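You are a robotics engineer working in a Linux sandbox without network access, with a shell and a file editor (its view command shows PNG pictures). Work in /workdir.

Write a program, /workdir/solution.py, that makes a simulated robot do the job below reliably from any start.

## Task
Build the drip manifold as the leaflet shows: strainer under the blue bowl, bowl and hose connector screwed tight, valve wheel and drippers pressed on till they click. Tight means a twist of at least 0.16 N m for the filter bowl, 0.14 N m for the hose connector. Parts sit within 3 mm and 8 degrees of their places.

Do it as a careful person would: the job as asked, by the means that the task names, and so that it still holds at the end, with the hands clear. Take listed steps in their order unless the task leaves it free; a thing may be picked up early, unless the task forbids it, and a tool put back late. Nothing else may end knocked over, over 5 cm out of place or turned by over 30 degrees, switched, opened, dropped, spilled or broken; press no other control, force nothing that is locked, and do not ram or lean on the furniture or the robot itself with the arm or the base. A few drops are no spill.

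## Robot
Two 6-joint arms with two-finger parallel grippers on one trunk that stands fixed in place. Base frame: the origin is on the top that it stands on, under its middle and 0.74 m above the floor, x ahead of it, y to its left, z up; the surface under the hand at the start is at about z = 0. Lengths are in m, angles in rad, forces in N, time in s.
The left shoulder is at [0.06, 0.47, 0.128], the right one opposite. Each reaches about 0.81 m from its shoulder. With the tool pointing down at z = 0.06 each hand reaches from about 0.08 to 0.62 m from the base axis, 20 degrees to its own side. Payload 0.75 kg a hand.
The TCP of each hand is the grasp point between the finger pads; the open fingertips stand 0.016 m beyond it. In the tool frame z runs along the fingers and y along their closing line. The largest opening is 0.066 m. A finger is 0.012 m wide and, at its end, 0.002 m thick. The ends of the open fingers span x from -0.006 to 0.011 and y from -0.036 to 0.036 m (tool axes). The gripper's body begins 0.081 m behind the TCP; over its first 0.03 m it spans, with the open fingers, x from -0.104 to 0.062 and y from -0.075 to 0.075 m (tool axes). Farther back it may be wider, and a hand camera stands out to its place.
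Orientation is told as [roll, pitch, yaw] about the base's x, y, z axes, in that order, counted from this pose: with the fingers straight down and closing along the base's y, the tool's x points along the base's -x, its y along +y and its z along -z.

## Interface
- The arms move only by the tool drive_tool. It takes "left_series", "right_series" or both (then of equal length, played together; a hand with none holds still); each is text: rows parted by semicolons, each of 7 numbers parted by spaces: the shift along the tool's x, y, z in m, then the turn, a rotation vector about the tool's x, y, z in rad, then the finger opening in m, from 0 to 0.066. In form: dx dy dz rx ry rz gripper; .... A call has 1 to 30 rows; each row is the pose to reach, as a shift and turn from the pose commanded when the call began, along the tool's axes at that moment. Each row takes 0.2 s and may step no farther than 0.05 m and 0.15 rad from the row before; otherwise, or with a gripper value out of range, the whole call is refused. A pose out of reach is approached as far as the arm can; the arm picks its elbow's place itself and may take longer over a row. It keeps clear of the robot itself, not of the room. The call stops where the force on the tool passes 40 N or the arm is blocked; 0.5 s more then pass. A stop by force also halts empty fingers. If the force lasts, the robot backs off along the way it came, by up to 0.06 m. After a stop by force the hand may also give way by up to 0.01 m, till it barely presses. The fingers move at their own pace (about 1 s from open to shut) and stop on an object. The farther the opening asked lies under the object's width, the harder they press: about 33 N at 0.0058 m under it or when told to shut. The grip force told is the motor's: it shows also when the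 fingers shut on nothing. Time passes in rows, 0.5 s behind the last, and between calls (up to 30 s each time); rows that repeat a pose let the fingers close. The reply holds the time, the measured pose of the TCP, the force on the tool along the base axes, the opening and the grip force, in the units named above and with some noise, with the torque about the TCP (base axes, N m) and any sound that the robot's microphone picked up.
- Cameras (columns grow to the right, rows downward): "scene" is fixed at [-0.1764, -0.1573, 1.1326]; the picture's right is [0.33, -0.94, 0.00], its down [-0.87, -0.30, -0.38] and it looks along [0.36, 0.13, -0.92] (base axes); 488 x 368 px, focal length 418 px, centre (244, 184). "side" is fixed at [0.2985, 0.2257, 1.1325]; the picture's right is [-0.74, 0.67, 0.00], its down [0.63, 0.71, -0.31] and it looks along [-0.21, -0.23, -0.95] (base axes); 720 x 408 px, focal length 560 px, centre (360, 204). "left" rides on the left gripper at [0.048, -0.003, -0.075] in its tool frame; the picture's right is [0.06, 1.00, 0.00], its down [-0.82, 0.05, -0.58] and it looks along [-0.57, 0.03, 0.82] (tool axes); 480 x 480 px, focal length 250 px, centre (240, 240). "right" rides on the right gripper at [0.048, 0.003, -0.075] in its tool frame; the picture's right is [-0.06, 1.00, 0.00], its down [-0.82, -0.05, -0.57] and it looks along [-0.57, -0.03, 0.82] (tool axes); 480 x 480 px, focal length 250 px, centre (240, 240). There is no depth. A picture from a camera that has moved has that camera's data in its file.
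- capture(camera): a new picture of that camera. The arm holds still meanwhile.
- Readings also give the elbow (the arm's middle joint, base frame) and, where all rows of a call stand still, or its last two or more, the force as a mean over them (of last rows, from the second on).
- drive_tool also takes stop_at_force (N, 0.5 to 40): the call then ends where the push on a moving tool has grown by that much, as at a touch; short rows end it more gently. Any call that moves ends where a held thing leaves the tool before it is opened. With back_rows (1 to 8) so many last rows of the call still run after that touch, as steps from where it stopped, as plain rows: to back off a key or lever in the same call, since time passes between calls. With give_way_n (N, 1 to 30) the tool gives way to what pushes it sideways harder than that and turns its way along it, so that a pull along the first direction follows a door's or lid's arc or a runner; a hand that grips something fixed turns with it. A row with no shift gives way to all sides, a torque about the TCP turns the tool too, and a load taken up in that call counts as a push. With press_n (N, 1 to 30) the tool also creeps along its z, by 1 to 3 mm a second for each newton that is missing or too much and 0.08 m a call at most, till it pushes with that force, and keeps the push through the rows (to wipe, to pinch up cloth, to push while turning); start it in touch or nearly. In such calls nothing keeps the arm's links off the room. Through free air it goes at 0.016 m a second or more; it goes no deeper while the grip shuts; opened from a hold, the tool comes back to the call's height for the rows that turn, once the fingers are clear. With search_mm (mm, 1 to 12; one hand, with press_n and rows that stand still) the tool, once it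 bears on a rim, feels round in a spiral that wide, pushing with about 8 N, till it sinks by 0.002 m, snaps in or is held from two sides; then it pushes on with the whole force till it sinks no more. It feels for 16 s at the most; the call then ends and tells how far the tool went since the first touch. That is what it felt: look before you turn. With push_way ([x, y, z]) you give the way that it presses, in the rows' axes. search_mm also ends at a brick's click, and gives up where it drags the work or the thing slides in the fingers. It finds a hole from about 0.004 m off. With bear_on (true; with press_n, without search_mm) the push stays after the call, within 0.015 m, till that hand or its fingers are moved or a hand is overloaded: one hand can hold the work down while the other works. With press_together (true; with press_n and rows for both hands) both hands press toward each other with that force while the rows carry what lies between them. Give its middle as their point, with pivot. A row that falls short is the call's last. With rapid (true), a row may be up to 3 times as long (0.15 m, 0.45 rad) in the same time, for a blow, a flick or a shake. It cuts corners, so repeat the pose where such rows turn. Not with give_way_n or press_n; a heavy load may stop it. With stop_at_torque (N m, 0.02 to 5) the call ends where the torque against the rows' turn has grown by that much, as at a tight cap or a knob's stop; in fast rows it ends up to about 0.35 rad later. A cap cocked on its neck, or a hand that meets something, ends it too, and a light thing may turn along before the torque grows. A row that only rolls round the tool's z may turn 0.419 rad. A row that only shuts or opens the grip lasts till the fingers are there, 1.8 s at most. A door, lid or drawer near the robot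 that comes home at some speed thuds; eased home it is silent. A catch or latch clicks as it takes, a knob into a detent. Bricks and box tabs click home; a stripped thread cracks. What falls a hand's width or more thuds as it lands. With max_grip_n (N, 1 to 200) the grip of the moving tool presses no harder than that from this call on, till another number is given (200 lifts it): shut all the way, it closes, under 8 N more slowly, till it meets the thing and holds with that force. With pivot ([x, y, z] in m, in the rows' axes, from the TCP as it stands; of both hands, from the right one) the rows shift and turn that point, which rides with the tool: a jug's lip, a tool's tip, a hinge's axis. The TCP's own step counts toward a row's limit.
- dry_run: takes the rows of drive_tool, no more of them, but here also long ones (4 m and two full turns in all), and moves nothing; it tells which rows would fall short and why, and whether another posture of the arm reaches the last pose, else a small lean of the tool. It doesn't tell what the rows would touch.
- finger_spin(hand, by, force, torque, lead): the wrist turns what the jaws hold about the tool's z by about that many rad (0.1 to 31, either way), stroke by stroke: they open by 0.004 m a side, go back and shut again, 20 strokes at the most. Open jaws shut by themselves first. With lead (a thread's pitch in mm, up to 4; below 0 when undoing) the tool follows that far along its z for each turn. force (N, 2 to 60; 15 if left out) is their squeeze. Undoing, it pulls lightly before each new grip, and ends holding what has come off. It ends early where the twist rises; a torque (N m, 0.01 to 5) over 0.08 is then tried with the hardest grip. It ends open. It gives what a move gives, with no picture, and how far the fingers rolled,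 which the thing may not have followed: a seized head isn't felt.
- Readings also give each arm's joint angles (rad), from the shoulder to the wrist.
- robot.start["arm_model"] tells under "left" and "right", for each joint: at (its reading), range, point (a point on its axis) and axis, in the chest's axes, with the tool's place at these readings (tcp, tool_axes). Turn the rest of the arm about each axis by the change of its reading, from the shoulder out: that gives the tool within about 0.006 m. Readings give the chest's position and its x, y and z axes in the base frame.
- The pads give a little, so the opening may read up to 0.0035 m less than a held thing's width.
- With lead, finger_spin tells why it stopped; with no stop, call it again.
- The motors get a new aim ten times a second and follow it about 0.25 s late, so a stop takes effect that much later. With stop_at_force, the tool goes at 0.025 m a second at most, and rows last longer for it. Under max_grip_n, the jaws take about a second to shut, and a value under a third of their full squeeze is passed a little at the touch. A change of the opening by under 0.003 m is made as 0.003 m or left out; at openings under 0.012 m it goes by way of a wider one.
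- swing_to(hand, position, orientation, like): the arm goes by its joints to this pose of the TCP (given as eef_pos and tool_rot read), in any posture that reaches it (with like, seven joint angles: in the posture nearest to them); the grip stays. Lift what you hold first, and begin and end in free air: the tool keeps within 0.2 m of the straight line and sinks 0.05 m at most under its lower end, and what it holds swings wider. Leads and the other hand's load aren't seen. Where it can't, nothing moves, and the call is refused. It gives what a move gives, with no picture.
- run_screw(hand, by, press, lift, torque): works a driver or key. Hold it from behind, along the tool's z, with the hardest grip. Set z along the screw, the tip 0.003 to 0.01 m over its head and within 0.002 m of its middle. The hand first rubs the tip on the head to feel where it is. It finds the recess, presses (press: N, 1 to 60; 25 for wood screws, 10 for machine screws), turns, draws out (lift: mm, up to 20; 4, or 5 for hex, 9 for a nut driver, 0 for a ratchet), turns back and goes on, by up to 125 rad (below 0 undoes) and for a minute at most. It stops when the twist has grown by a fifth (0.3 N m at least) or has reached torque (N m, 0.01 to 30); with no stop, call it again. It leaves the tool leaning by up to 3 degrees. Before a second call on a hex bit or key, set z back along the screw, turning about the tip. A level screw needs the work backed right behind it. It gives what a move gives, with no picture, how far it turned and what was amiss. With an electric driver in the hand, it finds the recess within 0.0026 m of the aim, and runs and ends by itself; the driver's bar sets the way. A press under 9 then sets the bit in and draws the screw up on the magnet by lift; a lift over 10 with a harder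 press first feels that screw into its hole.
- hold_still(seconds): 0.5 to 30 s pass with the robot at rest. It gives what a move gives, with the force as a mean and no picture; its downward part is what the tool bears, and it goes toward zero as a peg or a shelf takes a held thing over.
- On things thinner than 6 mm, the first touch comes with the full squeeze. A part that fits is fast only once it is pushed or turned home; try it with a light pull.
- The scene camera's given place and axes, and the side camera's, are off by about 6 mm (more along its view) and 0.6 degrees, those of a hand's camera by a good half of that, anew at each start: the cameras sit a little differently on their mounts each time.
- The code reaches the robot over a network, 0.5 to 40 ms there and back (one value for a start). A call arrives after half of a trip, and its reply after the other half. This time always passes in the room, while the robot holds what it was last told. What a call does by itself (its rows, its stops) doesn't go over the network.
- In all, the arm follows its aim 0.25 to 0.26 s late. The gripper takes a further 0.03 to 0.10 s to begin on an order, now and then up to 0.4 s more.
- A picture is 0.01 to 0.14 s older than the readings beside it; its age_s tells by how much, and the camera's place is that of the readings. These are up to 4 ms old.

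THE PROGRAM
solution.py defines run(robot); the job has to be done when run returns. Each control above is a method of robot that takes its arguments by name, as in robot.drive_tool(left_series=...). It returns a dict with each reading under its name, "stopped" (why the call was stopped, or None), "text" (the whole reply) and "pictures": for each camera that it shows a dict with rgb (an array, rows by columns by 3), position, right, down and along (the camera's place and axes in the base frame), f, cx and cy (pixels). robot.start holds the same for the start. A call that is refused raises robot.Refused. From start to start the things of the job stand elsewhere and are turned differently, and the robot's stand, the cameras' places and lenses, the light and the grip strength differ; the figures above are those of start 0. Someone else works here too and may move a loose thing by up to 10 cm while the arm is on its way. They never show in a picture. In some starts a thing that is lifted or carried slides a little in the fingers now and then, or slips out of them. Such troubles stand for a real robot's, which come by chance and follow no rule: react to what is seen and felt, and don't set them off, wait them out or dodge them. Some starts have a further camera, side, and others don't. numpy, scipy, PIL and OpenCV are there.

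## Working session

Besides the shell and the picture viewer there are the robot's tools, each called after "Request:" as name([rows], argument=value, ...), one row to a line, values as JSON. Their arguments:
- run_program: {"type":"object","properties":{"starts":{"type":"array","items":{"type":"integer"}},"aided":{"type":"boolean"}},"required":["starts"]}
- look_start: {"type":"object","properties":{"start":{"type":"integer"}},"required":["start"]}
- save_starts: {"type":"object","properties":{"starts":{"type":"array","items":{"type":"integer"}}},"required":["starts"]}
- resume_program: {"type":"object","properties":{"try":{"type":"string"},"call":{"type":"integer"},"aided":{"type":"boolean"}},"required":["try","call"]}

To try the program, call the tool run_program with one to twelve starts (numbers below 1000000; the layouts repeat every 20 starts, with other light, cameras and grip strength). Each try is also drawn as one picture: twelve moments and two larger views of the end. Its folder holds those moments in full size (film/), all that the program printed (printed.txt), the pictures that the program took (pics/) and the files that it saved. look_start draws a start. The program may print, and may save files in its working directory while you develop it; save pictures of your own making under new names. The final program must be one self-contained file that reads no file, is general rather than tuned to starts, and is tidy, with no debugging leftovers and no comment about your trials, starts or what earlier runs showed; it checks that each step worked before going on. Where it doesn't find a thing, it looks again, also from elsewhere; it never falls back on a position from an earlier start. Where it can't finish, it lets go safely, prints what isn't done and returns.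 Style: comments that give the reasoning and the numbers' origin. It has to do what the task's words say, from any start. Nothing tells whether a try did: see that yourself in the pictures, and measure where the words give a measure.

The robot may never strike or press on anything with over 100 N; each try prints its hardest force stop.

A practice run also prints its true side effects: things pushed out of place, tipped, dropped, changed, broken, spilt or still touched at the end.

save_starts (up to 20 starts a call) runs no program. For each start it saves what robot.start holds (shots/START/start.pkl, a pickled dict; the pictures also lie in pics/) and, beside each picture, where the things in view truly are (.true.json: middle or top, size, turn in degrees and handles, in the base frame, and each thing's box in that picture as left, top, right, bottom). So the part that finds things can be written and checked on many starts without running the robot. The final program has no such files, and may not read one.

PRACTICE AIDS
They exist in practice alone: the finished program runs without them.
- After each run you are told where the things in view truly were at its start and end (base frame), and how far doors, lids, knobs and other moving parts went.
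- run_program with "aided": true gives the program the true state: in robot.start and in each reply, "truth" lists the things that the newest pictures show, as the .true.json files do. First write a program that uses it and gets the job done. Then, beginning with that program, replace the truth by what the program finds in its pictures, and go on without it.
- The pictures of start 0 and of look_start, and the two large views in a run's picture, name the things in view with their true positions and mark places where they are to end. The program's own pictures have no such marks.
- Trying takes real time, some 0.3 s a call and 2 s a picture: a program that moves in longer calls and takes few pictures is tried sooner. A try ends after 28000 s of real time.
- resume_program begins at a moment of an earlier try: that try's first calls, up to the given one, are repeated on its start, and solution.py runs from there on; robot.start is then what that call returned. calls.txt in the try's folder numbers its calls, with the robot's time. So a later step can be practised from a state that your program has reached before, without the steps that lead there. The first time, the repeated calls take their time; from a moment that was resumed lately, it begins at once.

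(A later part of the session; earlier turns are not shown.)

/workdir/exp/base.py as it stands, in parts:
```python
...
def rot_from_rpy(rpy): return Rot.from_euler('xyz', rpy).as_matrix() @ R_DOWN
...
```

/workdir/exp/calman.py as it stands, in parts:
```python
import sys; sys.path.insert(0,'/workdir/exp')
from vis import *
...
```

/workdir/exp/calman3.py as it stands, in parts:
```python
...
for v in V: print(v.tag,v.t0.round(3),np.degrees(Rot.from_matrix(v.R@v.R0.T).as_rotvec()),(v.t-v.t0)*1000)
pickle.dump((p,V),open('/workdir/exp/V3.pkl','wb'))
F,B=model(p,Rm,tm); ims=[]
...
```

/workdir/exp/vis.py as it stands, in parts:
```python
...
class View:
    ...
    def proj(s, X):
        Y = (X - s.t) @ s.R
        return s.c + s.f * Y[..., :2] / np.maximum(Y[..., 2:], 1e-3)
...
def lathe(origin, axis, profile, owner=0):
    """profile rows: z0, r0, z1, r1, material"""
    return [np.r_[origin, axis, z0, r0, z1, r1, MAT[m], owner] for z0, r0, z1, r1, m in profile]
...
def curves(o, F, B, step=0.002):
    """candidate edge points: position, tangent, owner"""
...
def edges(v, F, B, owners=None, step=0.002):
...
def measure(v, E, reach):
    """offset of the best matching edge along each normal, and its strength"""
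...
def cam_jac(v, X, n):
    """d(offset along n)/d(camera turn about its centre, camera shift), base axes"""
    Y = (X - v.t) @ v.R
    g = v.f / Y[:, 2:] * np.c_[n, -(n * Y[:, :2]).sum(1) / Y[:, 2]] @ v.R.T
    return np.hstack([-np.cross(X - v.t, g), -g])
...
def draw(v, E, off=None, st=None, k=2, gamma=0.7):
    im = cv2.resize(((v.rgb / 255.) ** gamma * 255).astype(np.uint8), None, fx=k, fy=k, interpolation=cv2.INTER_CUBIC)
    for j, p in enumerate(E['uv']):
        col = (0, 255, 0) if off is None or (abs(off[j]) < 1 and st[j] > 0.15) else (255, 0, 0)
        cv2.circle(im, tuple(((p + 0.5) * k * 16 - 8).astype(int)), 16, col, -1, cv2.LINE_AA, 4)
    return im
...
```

View /workdir/view/a.png

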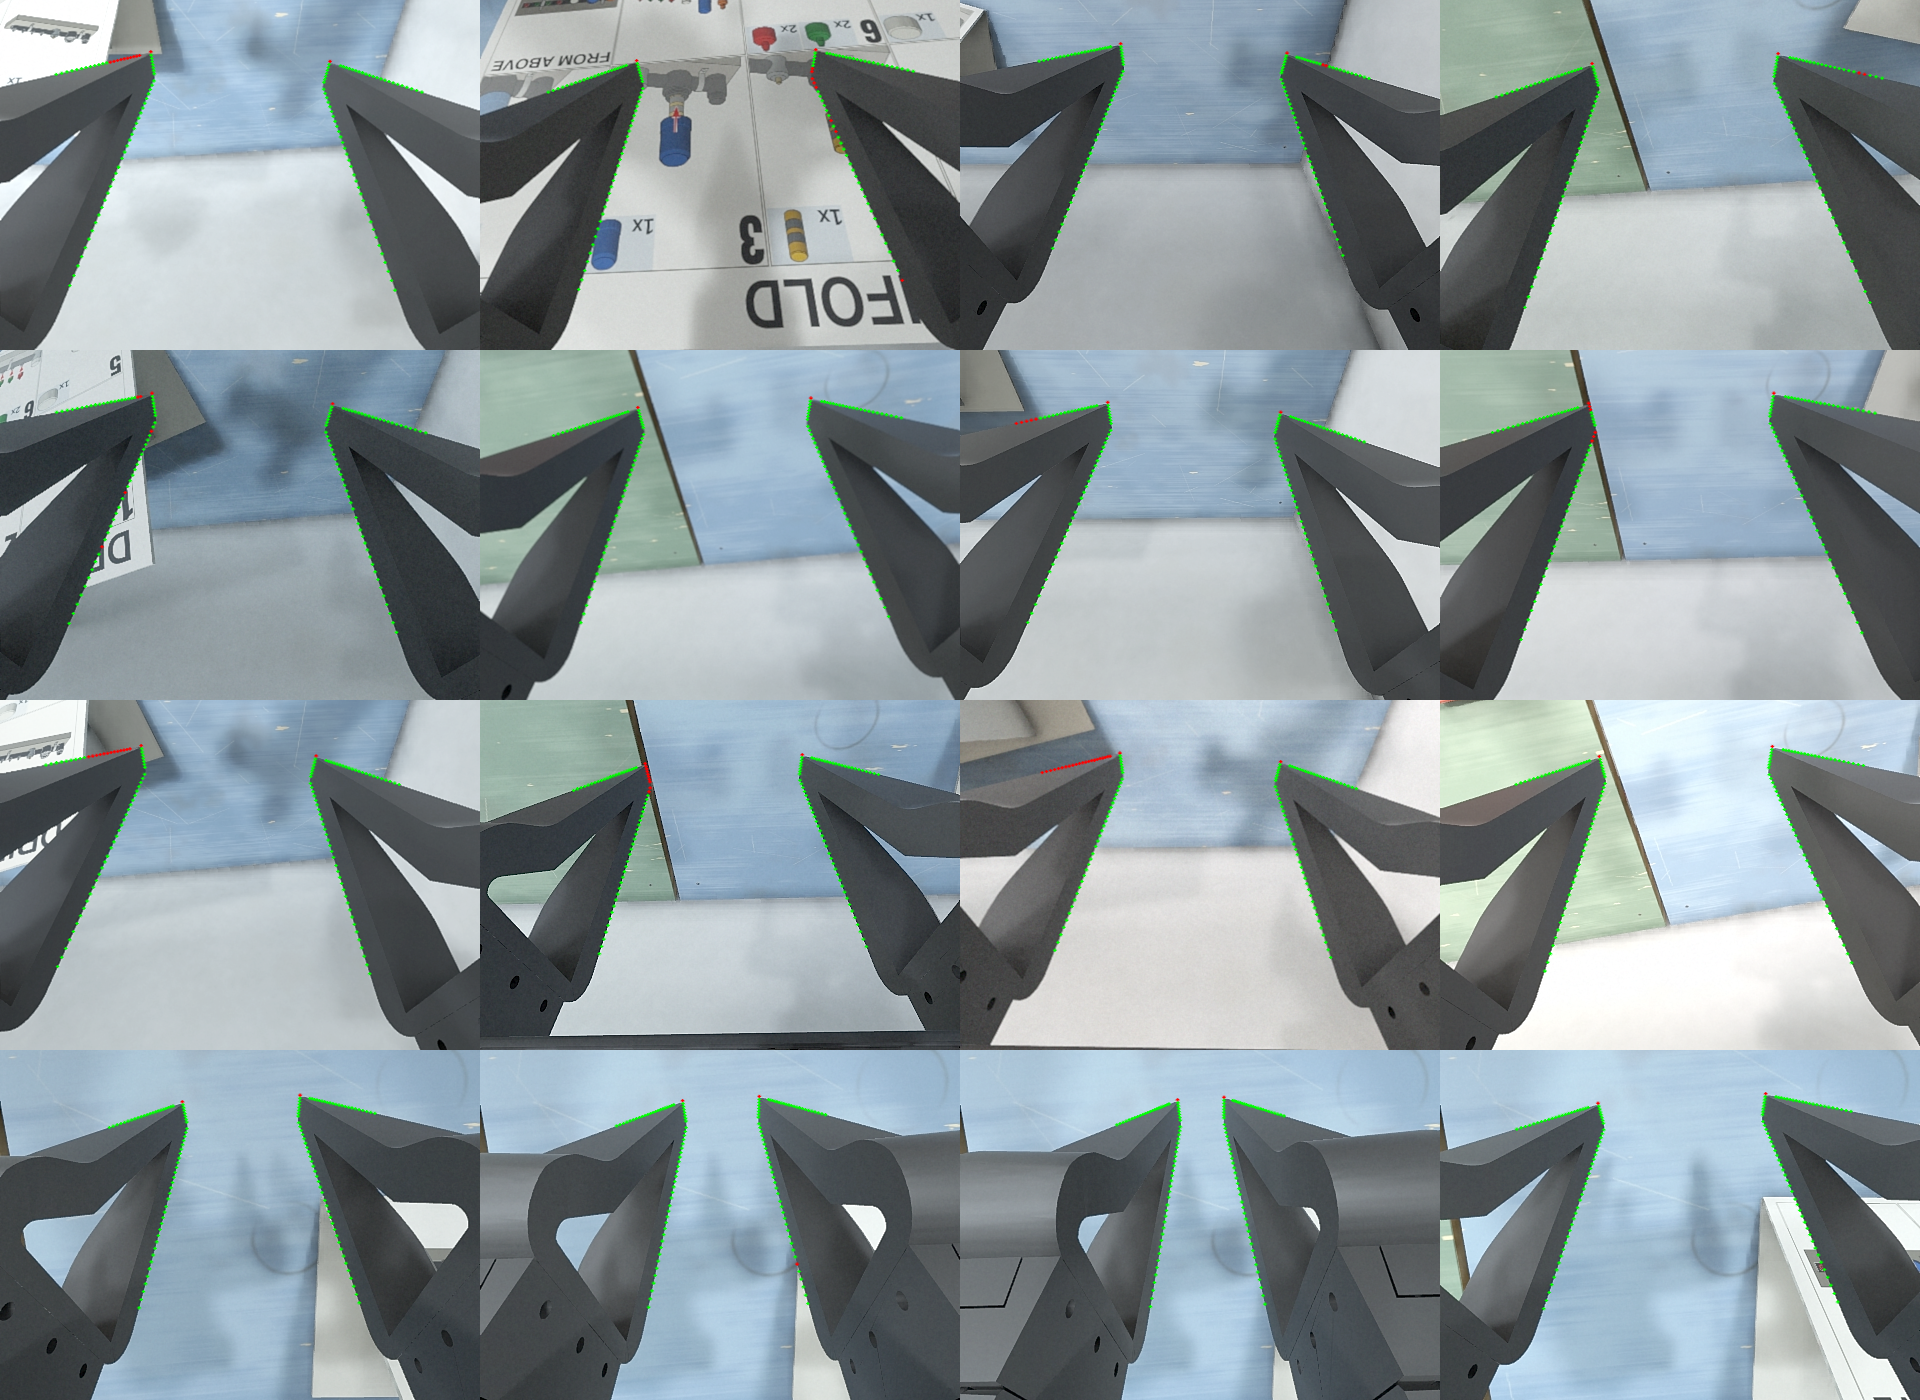

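```bash
cd /workdir; cat > exp/v1.py <<'E'
import sys; sys.path.insert(0,'/workdir/exp')
from calman import *
p,V=pickle.load(open('/workdir/exp/V3.pkl','rb'))
Rm=Rot.from_euler('z',-98,degrees=True).as_matrix(); tm=np.array([0.16,-0.173,0])
ims=[]
for u,z,half in ((p['uf'],.06,.04),(p['uv'],.055,.03),(p['ui'],.06,.03),(p['ub'],.06,.02)):
    X=tm+Rm[:,0]*u+[0,0,z]; c=[]
    for j,v in enumerate(V):
        uv=v.proj(X); d=np.linalg.norm(X-v.t); el=np.degrees(np.arcsin((v.t-X)[2]/d))
        if (uv>20).all() and (uv<460).all() and not v.mask[int(uv[1]),int(uv[0])]: c.append((d,el,j,uv))
    c.sort(key=lambda a:a[0]*(1+a[1]/15)); pick=c[:40:max(1,len(c)//7)][:4]
    while len(pick)<4: pick.append(pick[0])
    for d,el,j,uv in pick:
        s=half/d*250; k=200/s; M=np.array([[k,0,200-k*uv[0]],[0,k,200-k*uv[1]]])
        ims.append(cv2.putText(cv2.warpAffine(((V[j].rgb/255.)**.55*255).astype(np.uint8),M,(400,400),flags=cv2.INTER_CUBIC),f'{j} {d:.2f} {el:.0f}',(5,15),0,.5,(255,255,0)))
cv2.imwrite('view/a.png',np.vstack([np.hstack(ims[i:i+4]) for i in range(0,16,4)])[...,::-1])
E
python3 exp/v1.py
```

```text
(no output)
```

View /workdir/view/a.png

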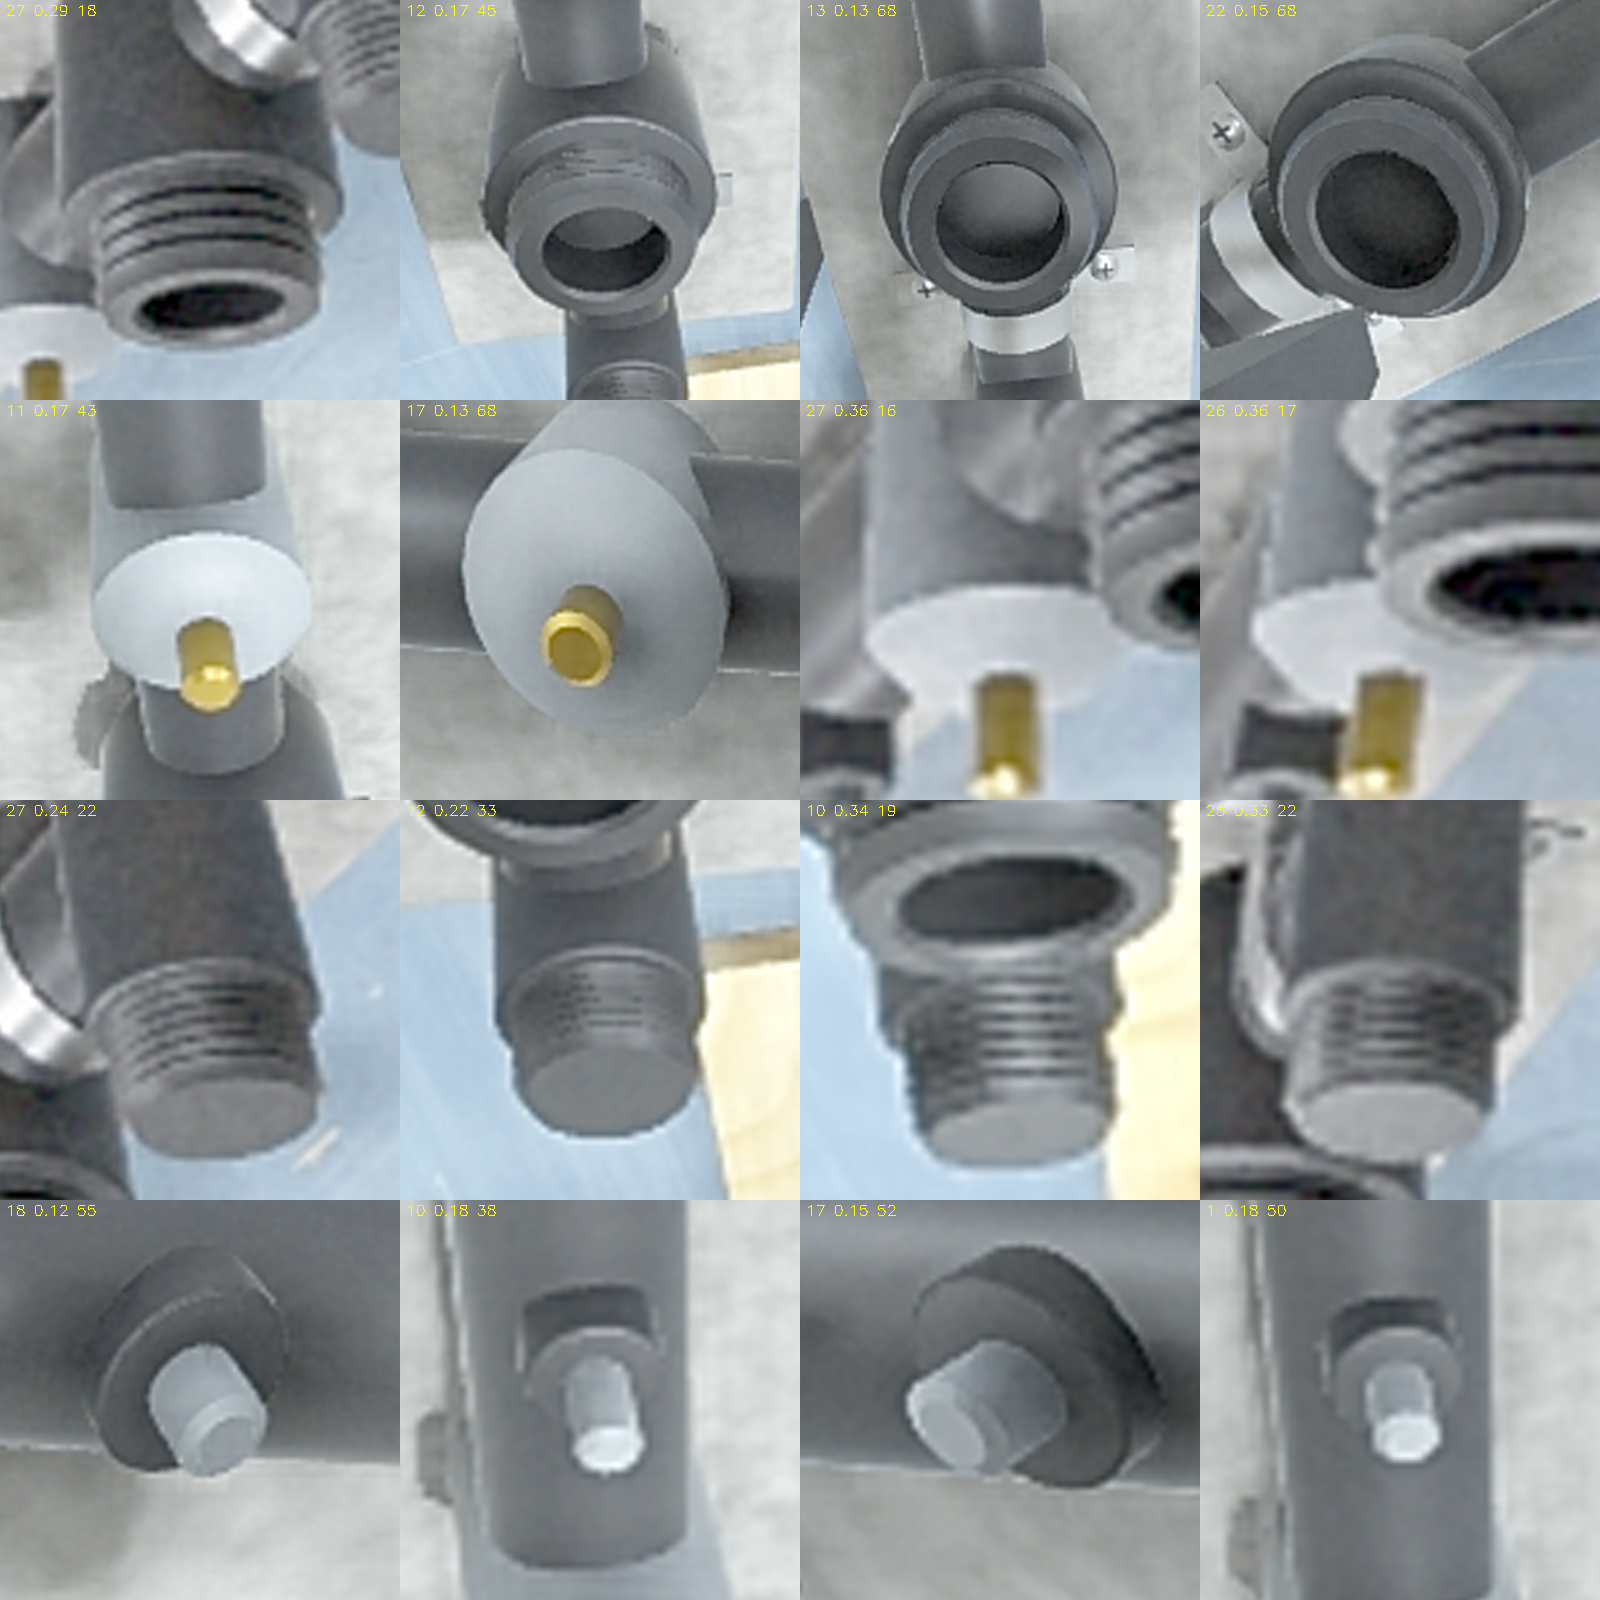

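```bash
cd /workdir; cat > exp/calman4.py <<'E'
import sys; sys.path.insert(0,'/workdir/exp')
from vis import *
import pickle
np.set_printoptions(suppress=True,linewidth=200,precision=2)
p,V=pickle.load(open('/workdir/exp/V3.pkl','rb'))
dz=0.080-p['zn']; print(dz)
for k in p:
    if k[0]=='z': p[k]+=dz
for v in V: v.t=v.t+[0,0,dz]; v.Rp=v.R.copy(); v.tp=v.t.copy()
p.update(zv=.063,zv2=.0675,rv2=.006,rf0=.021,zf0=.05,zc=.064,rc=.0075,L=.1795)
def model(p,R=np.eye(3),t=np.zeros(3)):
    p=type('P',(),p); Z=R[:,2]; at=lambda u: t+R[:,0]*u
    F=lathe(t+Z*p.zp,R[:,0],[(p.ui,p.rp,p.up-.002,p.rp,'black'),(p.up-.002,p.rp,p.up,p.rp-.002,'black')])
    for u in (p.u0,p.u1): F+=lathe(t+Z*p.zp,R[:,0],[(u-p.wc,p.rk,u+p.wc,p.rk,'steel')])
    for k in range(4): F+=lathe(at(p.ub+k*p.db),Z,[(p.zp,p.rc,p.zc,p.rc,'black'),(p.zc,p.rb,p.zb-.001,p.rb,'barb'),(p.zb-.001,p.rb,p.zb,p.rb-.0007,'barb')])
    F+=lathe(at(p.uv),Z,[(p.zs,p.rv,p.zv,p.rv,'valve'),(p.zv,p.rv,p.zv2,p.rv2,'valve'),(p.zv2,p.rt,p.zt-.001,p.rt,'brass'),(p.zt-.001,p.rt,p.zt,p.rt-.0008,'brass')])
    F+=lathe(at(p.uf),Z,[(p.zs,p.rf0,p.zf0,p.rf,'black'),(p.zf0,p.rf,p.zf,p.rf,'black'),(p.zf,p.rn,p.zn-.0015,p.rn,'black'),(p.zn-.0015,p.rn,p.zn,p.rn-.0015,'black')])
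    F+=lathe(at(p.ui),Z,[(p.zs,p.ri,p.zi,p.ri,'black'),(p.zi,p.rj,p.zj-.0015,p.rj,'black'),(p.zj-.0015,p.rj,p.zj,p.rj-.0015,'black')])
    B=[(R,t+Z*(p.zs-.0005),np.array([p.L,p.Wd,.0005]),'slab',0)]
    B=[(R,t+Z*(p.zs/2),np.array([p.L,p.Wd,p.zs/2]),'slab',0)]
    for u in (p.u0,p.u1): B.append((R,at(u)+Z*(p.zs+.0005),np.array([p.wc,p.vt,.0005]),'steel',0))
    return np.array(F),B
Rm=Rot.from_euler('z',-98,degrees=True).as_matrix(); tm=np.array([0.16,-0.173,0])
keys=[k for k in p if k not in ('L','rc','zn','rv2')]; K=len(keys)
for it,reach in enumerate([4,4,3,3,2,2,2]):
    F,B=model(p,Rm,tm); Ms=[model({**p,k:p[k]+1e-8},Rm,tm) for k in keys]
    rows=[];rs=[];prims=[]
    for j,v in enumerate(V):
        E=edges(v,F,B); off,st=measure(v,E,reach); ok=(st>0.15)&((E['prim']!=100)|(E['X'][:,2]>.02))
        Jc=cam_jac(v,E['X'],E['n']); g=-Jc[:,3:]
        Jm=np.zeros((len(off),K+6*len(V))); Jm[:,K+6*j:K+6*j+6]=Jc
        for a,(F2,B2) in enumerate(Ms):
            Jm[:,a]=((curves(v.t,F2,B2)[0][E['i']]-E['X'])*g).sum(1)/1e-8
        rows.append(Jm[ok]); rs.append(off[ok]); prims.append(np.c_[E['prim'],E['a'],E['b']][ok])
    Jm=np.vstack(rows); r=np.concatenate(rs); x=np.zeros(Jm.shape[1])
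    Pd=np.r_[np.full(K,1/0.002**2),np.tile([0.01**-2]*3+[0.003**-2]*3,len(V))]
    x0=np.r_[np.zeros(K),np.concatenate([np.r_[Rot.from_matrix(v.R@v.Rp.T).as_rotvec(),v.t-v.tp] for v in V])]
    for sc in np.geomspace(reach,max(0.5,reach*.3),6):
        w=1/(1+((r-Jm@x)/sc)**2)**2/4
        x=np.linalg.solve(Jm.T@(w[:,None]*Jm)+np.diag(Pd),Jm.T@(w*r)-Pd*x0)
    for a,k in enumerate(keys): p[k]+=x[a]
    for j,v in enumerate(V):
        e=x[K+6*j:K+6*j+6]; v.R=Rot.from_rotvec(e[:3]).as_matrix()@v.R; v.t=v.t+e[3:]
    res=r-Jm@x
    print(it,len(r),(abs(res)<1).mean().round(3),np.median(abs(res)).round(3))
print({k:round(float(x)*1000,2) for k,x in p.items()})
pr=np.vstack(prims)
for k in np.unique(pr[:,0]): m=pr[:,0]==k; print(k,m.sum(),(abs(res[m])<1).mean().round(2),end='; ')
pickle.dump((p,V),open('/workdir/exp/V5.pkl','wb'))
F,B=model(p,Rm,tm); ims=[]
for v in [V[i] for i in (1,3,16,6,12,18)]:
    E=edges(v,F,B); ims.append(draw(v,E,*measure(v,E,2))[:640,160:800])
cv2.imwrite('/workdir/view/a.png',np.vstack([np.hstack(ims[:3]),np.hstack(ims[3:])])[...,::-1])
E
time python3 exp/calman4.py
```

```text
0.005418854778874313
0 11617 0.881 0.24
1 11595 0.886 0.236
2 11475 0.899 0.226
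3 11455 0.901 0.224
4 11243 0.919 0.21
5 11240 0.92 0.209
6 11221 0.919 0.208
{'zs': 29.34, 'L': 179.5, 'Wd': 49.14, 'zp': 45.54, 'rp': 11.92, 'up': 169.78, 'ub': 32.29, 'db': 40.2, 'zc': 62.5, 'rc': 7.5, 'zb': 71.8, 'rb': 2.99, 'uv': -22.72, 'rv': 15.85, 'zv': 63.61, 'zt': 77.2, 'rt': 3.83, 'uf': -90.8, 'rf': 22.8, 'zf': 66.85, 'rn': 16.94, 'zn': 80.0, 'ui': -155.9, 'ri': 14.69, 'zi': 66.89, 'rj': 12.11, 'zj': 78.5, 'u0': -126.95, 'u1': 92.53, 'wc': 5.07, 'rk': 13.75, 'vt': 32.07, 'rf0': 19.01, 'zf0': 54.89, 'zv2': 67.42, 'rv2': 6.0}
0 1720 0.98; 1 54 0.96; 2 355 0.89; 3 341 0.9; 4 38 0.45; 5 368 0.92; 6 58 0.79; 7 38 0.76; 8 305 0.91; 9 22 0.82; 10 17 0.71; 11 222 0.87; 12 9 0.33; 13 21 0.38; 14 133 0.86; 15 28 0.79; 16 770 0.85; 17 10 0.9; 18 419 0.85; 19 81 0.91; 20 408 0.7; 21 613 0.98; 22 214 0.96; 23 131 0.87; 24 773 0.95; 25 302 0.97; 26 177 1.0; 100 2947 0.97; 101 289 0.72; 102 358 0.82; 
real	0m26.269s
user	0m35.802s
sys	0m0.695s
```

View /workdir/view/a.png

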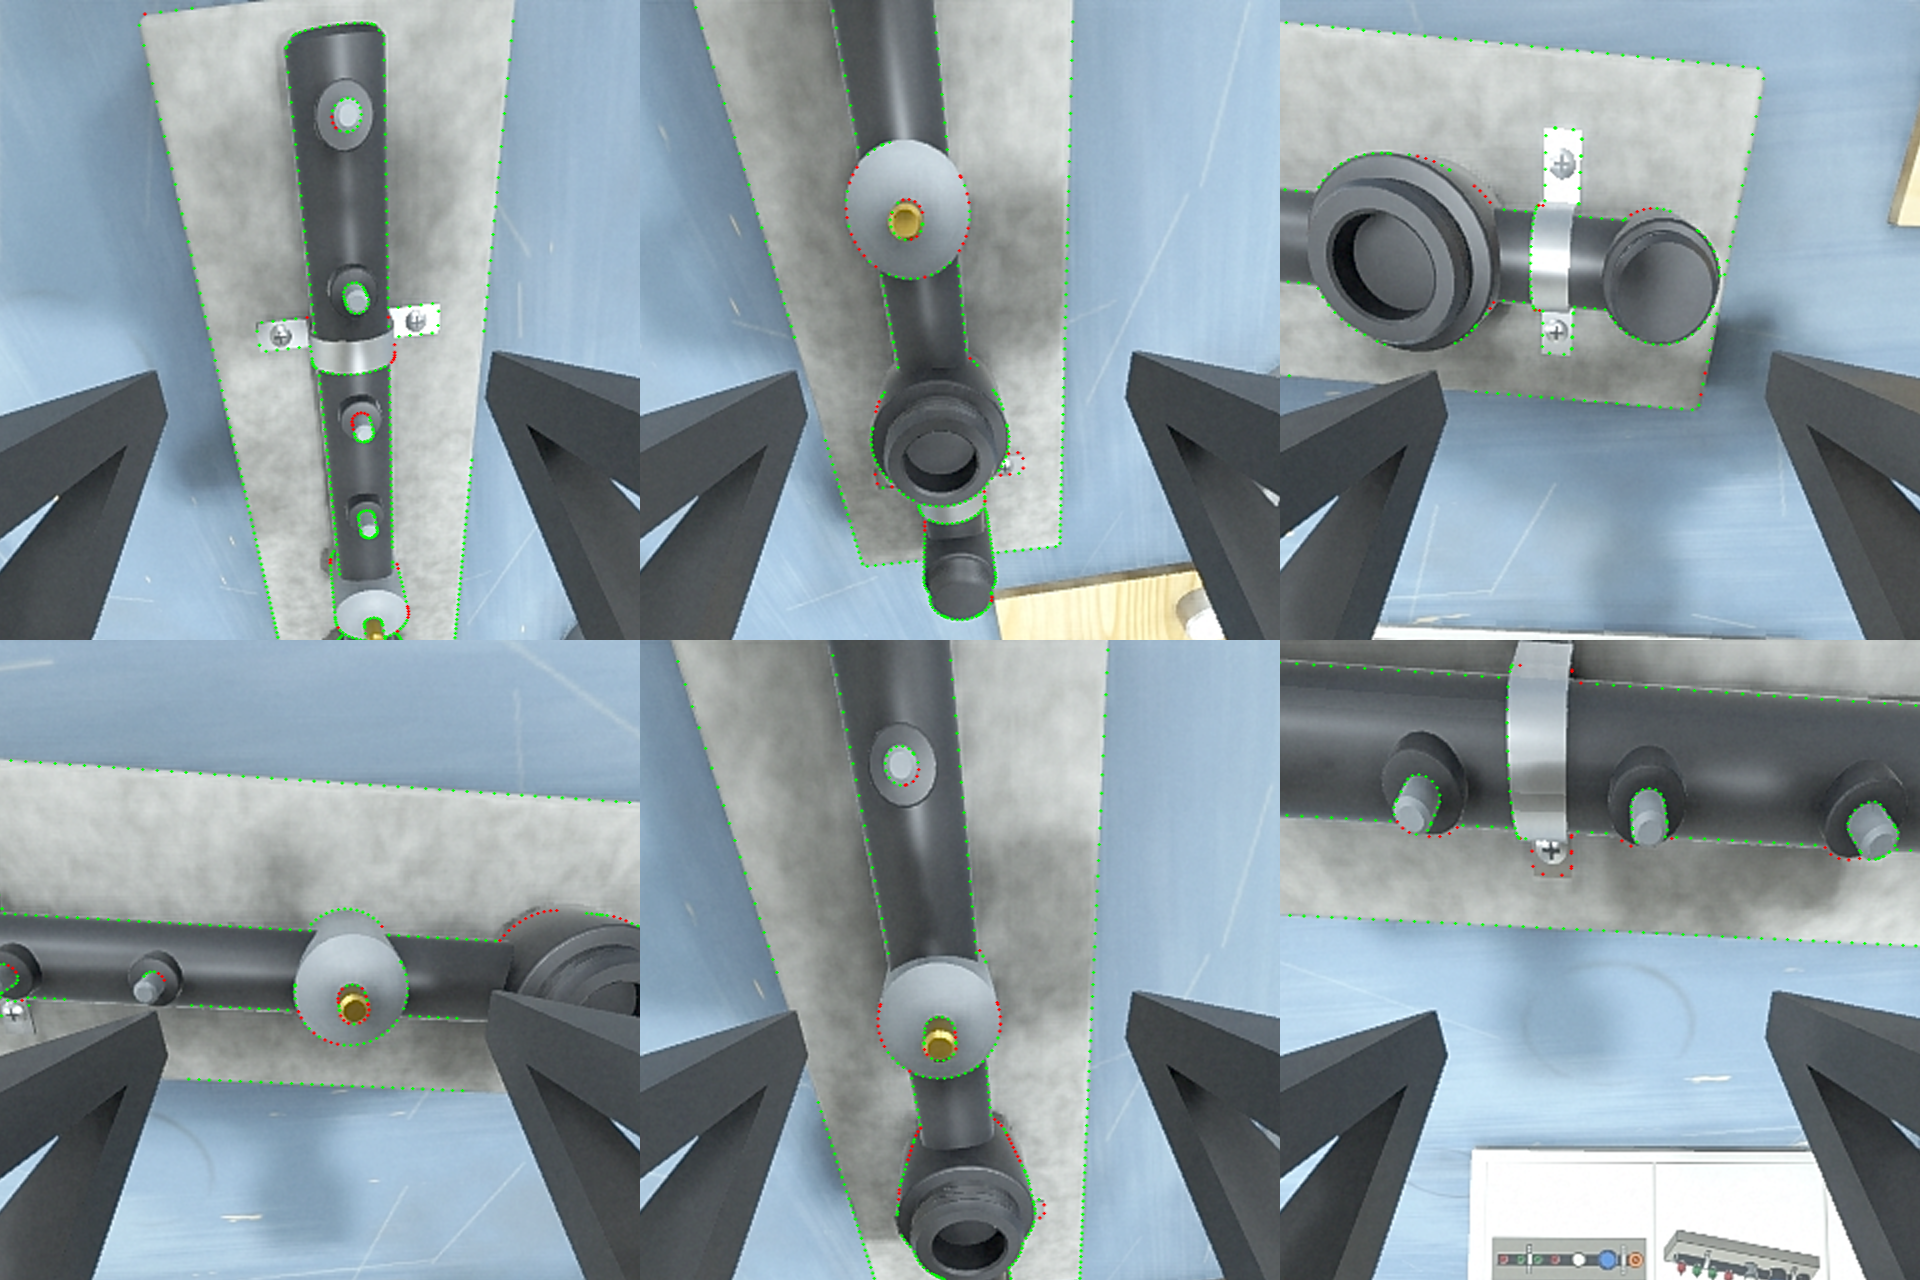

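```bash
cd /workdir; cat > exp/armfit.py <<'E'
import sys; sys.path.insert(0,'/workdir/exp')
from vis import *; from base import *; from kin import *
from scipy.optimize import least_squares
np.set_printoptions(suppress=True,linewidth=200,precision=2)
import os
if not os.path.exists('exp/poses.pkl'):
    D=[]
    logs={}
    for r in ('003','004','005'):
        L=pickle.load(open(f'runs/{r}_start0/log.pkl','rb')); am=L[0][2]['arm_model']
        logs[r]=[{k:v for k,v in o.items() if k!='pictures'} for n,k,o in L]
    def rd(r,i):
        while 'left_eef_pos' not in logs[r][i]: i-=1
        return logs[r][i]
    for v in pickle.load(open('exp/V5.pkl','rb'))[1]:
        h='left' if v.tag[0]=='L' else 'right'; o=rd('003' if h=='left' else v.tag[0],v.tag[1]); D.append((h,'m',o,v.R,v.t,v.R0,v.t0))
    for v in pickle.load(open('exp/V4.pkl','rb'))[1]: D.append(('left','b',rd('005',v.tag),v.R,v.t,v.R0,v.t0))
    pickle.dump((am,D),open('exp/poses.pkl','wb'))
am,D=pickle.load(open('exp/poses.pkl','rb'))
MO=dict(left=np.r_[np.radians([-.35,-.05,.26]),-1e-3,2.55e-3,-3.48e-3],right=np.r_[np.radians([.4,-.07,.13]),-1.32e-3,-1.23e-3,-2.13e-3])
for h in ('right','left'):
    K=Kin(am[h]); S=[d for d in D if d[0]==h and (h=='right' or d[1]=='b')]
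    dat=[]
    for _,f,o,R,t,R0,t0 in S:
        Rt=rot_from_rpy(o[h+'_tool_rot']); pt=np.array(o[h+'_eef_pos']); Rc=Rot.from_rotvec(MO[h][:3]).as_matrix()@Rt.T@R0; tc=Rt.T@(t0-pt)+MO[h][3:]
        RT=R@Rc.T; pT=t-RT@tc; q=np.array(o[h+'_joint angles'])[J]
        q=K.ik(pt,Rt,q); qt=K.ik(pT,RT,q); dat.append((q,qt-q))
        print(h,q,np.degrees(qt-q),(pT-pt)*1000)
E
python3 exp/armfit.py; python3 - <<'E'
import pickle
am,D=pickle.load(open('/workdir/exp/poses.pkl','rb'))
print(am['right'])
E
```

```text
right [ 1.06 -0.35  1.94 -0.03  1.55 -0.33] [-2.35 -0.45  0.43  3.3   0.36 -2.38] [-2.81 -2.46 -0.27]
right [ 1.09 -0.4   2.31 -0.    1.24 -0.32] [-2.15 -0.3   0.2   3.23  0.57 -2.39] [-3.59 -1.22  0.43]
right [ 1.21 -0.2   2.13  0.    1.21 -0.19] [-1.68 -0.46  0.3   3.06  0.54 -1.87] [-2.86 -2.37  0.99]
right [ 1.29  0.07  1.82  0.    1.25 -0.11] [-1.57 -0.51  0.47  3.15  0.3  -1.87] [-1.35 -2.96  1.18]
right [ 1.31  0.29  1.51 -0.    1.34 -0.09] [-1.47 -0.61  0.65  3.15  0.23 -1.75] [-0.57 -3.65  1.64]
right [ 1.16 -0.27  2.27  0.    1.16  1.15] [-1.26 -0.56  0.42  2.48  0.18 -1.35] [-3.35 -1.35  0.64]
right [ 1.26 -0.04  1.98 -0.01  1.18  1.27] [-1.11 -0.7   0.68  2.32  0.06 -1.07] [-2.21 -3.16  0.77]
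right [1.3  0.26 1.58 0.   1.3  1.31] [-1.19 -0.92  0.96  2.53 -0.15 -1.31] [-0.82 -3.87  2.16]
right [ 1.14 -0.32  2.26 -0.    1.2  -0.25] [-2.03 -0.38  0.24  3.15  0.57 -2.23] [-2.89 -1.94  0.64]
right [ 1.31  0.25  1.58 -0.    1.32 -0.09] [-1.46 -0.68  0.7   3.11  0.16 -1.77] [-0.9  -3.63  1.74]
right [ 1.05 -0.43  2.44 -0.    1.14 -0.35] [-2.18 -0.21  0.22  3.22  0.43 -2.54] [-3.54 -0.62 -0.05]
right [ 1.19 -0.2   2.25 -0.    1.11 -0.21] [-1.79 -0.5   0.37  3.12  0.52 -2.05] [-2.87 -2.59  0.82]
right [ 1.27  0.    1.99 -0.    1.16 -0.13] [-1.61 -0.41  0.29  3.12  0.49 -1.91] [-1.59 -2.55  1.25]
right [ 1.3   0.21  1.7  -0.    1.25 -0.11] [-1.44 -0.61  0.58  3.13  0.24 -1.75] [-1.32 -3.27  1.66]
right [ 1.31  0.41  1.41 -0.    1.34 -0.09] [-1.41 -0.43  0.29  3.11  0.56 -1.62] [-0.13 -3.09  2.32]
right [1.31 0.41 1.35 0.   1.42 0.6 ] [-1.29 -0.53  0.52  2.81  0.21 -1.32] [-0.06 -2.94  1.93]
right [1.27 0.41 1.37 0.   1.39 1.26] [-1.21 -0.46  0.41  2.66  0.32 -1.29] [-0.31 -2.8   1.89]
right [ 1.37  0.09  1.86 -0.31  1.18  1.48] [-1.16 -0.78  0.81  2.35 -0.19 -1.01] [-1.03 -5.25 -0.99]
right [ 1.38 -0.31  2.37 -0.44  1.07  1.59] [-1.15 -0.69  0.62  2.09  0.07 -0.85] [-2.21 -5.85 -2.41]
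right [ 0.99 -0.11  1.84  0.24  1.59  0.98] [-1.64 -0.52  0.45  2.79  0.42 -1.81] [-2.13 -1.04  3.31]
right [ 1.24  0.14  1.53 -0.04  1.78 -0.16] [-1.62 -0.67  0.61  2.99  0.28 -1.67] [-2.1  -3.68  1.55]
right [ 1.26 -0.16  2.11 -0.01  1.22 -1.14] [-2.   -0.17  0.06  3.46  0.87 -2.37] [-2.42 -2.43  0.89]
right [ 1.34  0.12  1.78 -0.    1.26 -1.26] [-1.62 -0.59  0.52  3.3   0.39 -1.91] [-1.31 -3.58  1.59]
right [ 1.27 -0.3   2.34 -0.    1.13 -1.63] [-2.03 -0.2   0.06  3.36  0.84 -2.38] [-3.25 -1.93  0.87]
left [ 1.26  0.14  1.93 -0.01  1.59 -0.03] [-0.25  0.29 -0.54 -1.24  1.31  1.23] [4.85 2.75 2.56]
left [ 1.34  0.32  1.72 -0.02  1.52 -0.05] [-0.17  0.34 -0.69 -1.17  1.51  1.25] [4.68 2.38 2.51]
left [ 1.29 -0.06  2.11 -0.01  1.22 -0.11] [-0.3   0.46 -0.68 -1.08  1.28  1.02] [4.66 2.09 1.24]
left [1.52 0.24 1.87 0.03 1.24 0.11] [-0.02  0.75 -1.2  -1.39  2.13  1.6 ] [4.68 1.12 1.6 ]
left [1.57 0.23 1.94 0.01 1.3  0.01] [-0.23  0.24 -0.62 -1.22  1.41  1.26] [5.37 1.17 2.3 ]
left [ 1.56  0.14  2.08 -0.    1.44 -0.01] [-0.35  0.28 -0.64 -1.37  1.37  1.03] [6.23 0.56 2.84]
left [ 1.53  0.04  2.25 -0.01  1.47 -0.03] [-0.01 -0.03 -0.16 -1.71  0.6   1.73] [5.92 0.78 1.76]
left [ 1.49 -0.16  2.23  0.    1.11  0.99] [-0.21  0.19 -0.31 -1.38  1.07  1.23] [5.19 2.37 0.74]
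left [ 1.54 -0.02  2.09  0.    1.09  1.73] [-0.08  0.08 -0.22 -1.58  1.01  1.43] [5.27 2.42 0.71]
left [ 1.44 -0.07  2.09  0.    1.15  2.33] [-0.1   0.1  -0.3  -1.45  1.07  1.34] [4.87 2.68 1.04]
left [1.39 0.14 1.85 0.   1.17 2.77] [-0.28  0.11 -0.35 -1.02  1.32  0.95] [4.48 3.59 1.1 ]
left [ 1.38  0.27  1.7  -0.1   1.47  2.8 ] [-0.11  0.08 -0.46 -1.33  1.2   1.2 ] [4.98 2.4  2.97]
left [ 1.31  0.18  1.81 -0.05  1.38  3.06] [-0.1   0.17 -0.42 -1.29  1.28  1.21] [4.4  3.28 1.96]
{'at': [0.00122, -0.06789, 0.0, 1.73276, -0.00227, 1.48877, -0.00192], 'range': [[-3.05433, 3.05433], [-1.81514, 1.22173], [0.0, 0.0], [0.03491, 3.10669], [-3.05433, 3.05433], [-1.8326, 2.19911], [-3.05433, 3.05433]], 'point': [[0.06, -0.47, -0.048], [0.06, -0.47, 0.0], [0.06, -0.47, 0.0], [0.0991, -0.47, 0.3034], [0.2982, -0.4697, 0.2846], [0.3977, -0.4696, 0.2752], [0.3965, -0.4698, 0.1705]], 'axis': [[0.0, 0.0, 1.0], [-0.0012, 1.0, 0.0], [0.0, 0.0, 0.0], [-0.0012, 1.0, 0.0], [0.9956, 0.0012, -0.094], [-0.0014, 1.0, -0.0023], [-0.012, -0.0023, -0.9999]], 'slides': [False, False, False, False, False, False, False], 'tcp': [0.3954, -0.4701, 0.0755], 'tool_axes': [[-0.9999, -0.0026, 0.0112], [-0.0026, 1.0, -0.0023], [-0.0112, -0.0023, -0.9999]]}
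```

```bash
cd /workdir; cat > exp/armfit2.py <<'E'
import sys; sys.path.insert(0,'/workdir/exp')
from vis import *; from base import *; from kin import *
from scipy.optimize import least_squares
np.set_printoptions(suppress=True,linewidth=200,precision=2)
am,D=pickle.load(open('exp/poses.pkl','rb'))
MO=dict(left=np.r_[np.radians([-.35,-.05,.26]),-1e-3,2.55e-3,-3.48e-3],right=np.r_[np.radians([.4,-.07,.13]),-1.32e-3,-1.23e-3,-2.13e-3])
for h in ('right','left'):
    K=Kin(am[h]); S=[d for d in D if d[0]==h and (h=='right' or d[1]=='b')]
    dat=[]
    for _,f,o,R,t,R0,t0 in S:
        Rt=rot_from_rpy(o[h+'_tool_rot']); pt=np.array(o[h+'_eef_pos']); Rc=Rot.from_rotvec(MO[h][:3]).as_matrix()@Rt.T@R0; tc=Rt.T@(t0-pt)+MO[h][3:]
        RT=R@Rc.T; pT=t-RT@tc; q=np.array(o[h+'_joint angles'])[J]
        q=K.ik(pt,Rt,q); p,Rr,Jm=K.fk(q)
        e=np.r_[pT-pt,Rot.from_matrix(RT@Rt.T).as_rotvec()]
        def sk(v): return np.cross(np.eye(3),v)
        Gb=np.block([[np.eye(3),-sk(pt-K.pt[1])],[np.zeros((3,3)),np.eye(3)]])
        Gt=np.block([[Rt,np.zeros((3,3))],[np.zeros((3,3)),Rt]])
        # gravity torque of a mass at the hand
        def tau(c): 
            X=Rt@c; return -(Jm[2]+np.cross(Jm[3:].T,X)[:,2])
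        t1=tau(np.array([0,0,-.11])); t2=tau(np.array([-.05,0,-.11]))-t1
        dat.append((e,dict(q=Jm,bt=Gb[:,:3],br=Gb[:,3:5],tt=Gt[:,:3],tr=Gt[:,3:5],sag=(Jm*t1)[:,1:5]/.3,sag2=(Jm*t2)[:,3:5]/.1,play=(Jm*np.tanh((t1+t2*.3)/.005))[:,3:5])))
    sig=dict(q=.04,bt=.005,br=.01,tt=.002,tr=.005,sag=.02,sag2=.02,play=.01)
    W=np.r_[[1/.0003]*3,[1/.002]*3]
    for ks in (['q'],['q','bt'],['q','bt','br'],['q','bt','tt','tr'],['q','bt','sag'],['q','bt','sag','sag2'],['q','bt','play'],list(sig)):
        A=np.vstack([np.hstack([G[k] for k in ks])*W[:,None] for e,G in dat]); b=np.concatenate([e*W for e,G in dat])
        s=np.concatenate([[sig[k]]*dat[0][1][k].shape[1] for k in ks])
        x=np.linalg.solve(A.T@A+np.diag(s**-2.),A.T@b); r=(b-A@x).reshape(-1,6)/W
        print(h,ks,'rms mm',r[:,:3].std(0)*1000,'deg',np.degrees(r[:,3:].std(0)),'\n    ',x*1000)
E
python3 exp/armfit2.py
```

```text
right ['q'] rms mm [0.93 0.43 0.27] deg [0.15 0.36 0.06] 
     [-24.76  -9.     6.42  49.8    6.37 -27.49]
right ['q', 'bt'] rms mm [0.35 0.36 0.27] deg [0.13 0.36 0.08] 
     [-16.19  -6.38  -2.97  51.93  12.59 -19.75   2.73  -2.64  -1.79]
right ['q', 'bt', 'br'] rms mm [0.21 0.31 0.19] deg [0.12 0.35 0.06] 
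     [-16.05   8.52  -3.19  45.34  12.   -17.58   1.54  -2.43  -1.54  15.35   1.84]
right ['q', 'bt', 'tt', 'tr'] rms mm [0.34 0.37 0.25] deg [0.15 0.12 0.06] 
     [-15.37  -6.34  -1.86  48.65  15.62 -17.98   2.68  -1.6   -2.24   0.08  -0.09  -0.75  -5.58  -5.53]
right ['q', 'bt', 'sag'] rms mm [0.34 0.4  0.26] deg [0.13 0.34 0.07] 
     [-17.     1.43 -10.83  52.03  10.82 -20.45   2.16  -3.45  -1.22  -3.66   6.18 -25.48  -8.35]
right ['q', 'bt', 'sag', 'sag2'] rms mm [0.51 0.4  0.24] deg [0.14 0.27 0.07] 
     [-15.77   0.06  -7.3   52.28   8.97 -19.26   2.68  -3.29  -0.98  -3.11   4.25 -16.79  -8.53  -5.9    2.76]
right ['q', 'bt', 'play'] rms mm [0.5  0.41 0.26] deg [0.14 0.29 0.08] 
     [-14.97  -6.27  -2.85  51.79  12.11 -18.53   3.11  -2.82  -1.73  -2.26   0.3 ]
right ['q', 'bt', 'br', 'tt', 'tr', 'sag', 'sag2', 'play'] rms mm [0.22 0.34 0.18] deg [0.12 0.1  0.05] 
     [-14.75  -0.24  -1.06  43.29  13.12 -15.66   1.92  -1.23  -1.85   8.1    3.95   0.1   -0.15  -0.86  -4.45  -5.78   0.57   0.64  -8.62  -1.37  -0.72   3.85  -0.32  -0.55]
left ['q'] rms mm [0.45 0.51 0.47] deg [0.26 0.22 0.08] 
     [ -2.34   3.51  -8.33 -23.86  21.77  23.16]
left ['q', 'bt'] rms mm [0.22 0.42 0.27] deg [0.26 0.21 0.09] 
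     [  3.    -5.91 -11.22 -21.82  34.4   27.55   2.19  -0.73  -4.12]
left ['q', 'bt', 'br'] rms mm [0.2  0.41 0.25] deg [0.26 0.18 0.1 ] 
     [  3.08   9.74 -11.95 -24.34  35.1   28.86   1.82  -0.66  -4.28 -15.89   0.38]
left ['q', 'bt', 'tt', 'tr'] rms mm [0.19 0.34 0.27] deg [0.26 0.21 0.08] 
     [  3.56  -4.58  -7.71 -22.05  29.76  28.19   2.24  -1.06  -2.41  -0.39   0.03   0.29   0.96   0.04]
left ['q', 'bt', 'sag'] rms mm [0.22 0.41 0.25] deg [0.22 0.21 0.1 ] 
     [  2.91 -27.86  -4.25 -21.8   42.64  27.38   2.36  -2.11  -6.7   12.24  -7.21  -3.9   14.28]
left ['q', 'bt', 'sag', 'sag2'] rms mm [0.22 0.43 0.26] deg [0.22 0.19 0.1 ] 
     [  4.23 -26.5   -7.67 -20.8   44.2   28.65   2.73  -1.53  -7.09  11.8   -6.22  -4.78  12.29  -6.58   0.39]
left ['q', 'bt', 'play'] rms mm [0.21 0.4  0.27] deg [0.26 0.2  0.08] 
     [  4.17  -5.99 -12.02 -20.68  34.86  28.64   2.56  -0.57  -4.36  -2.09  -0.61]
left ['q', 'bt', 'br', 'tt', 'tr', 'sag', 'sag2', 'play'] rms mm [0.26 0.34 0.22] deg [0.18 0.17 0.08] 
     [  3.12  -7.94  -7.27 -23.84  42.81  29.14   1.71  -2.11  -4.67 -17.24   0.61  -0.42   0.28   1.86   0.31   0.64  11.07  -5.44   1.95  36.65   4.22   3.81  -3.8   -1.15]
```

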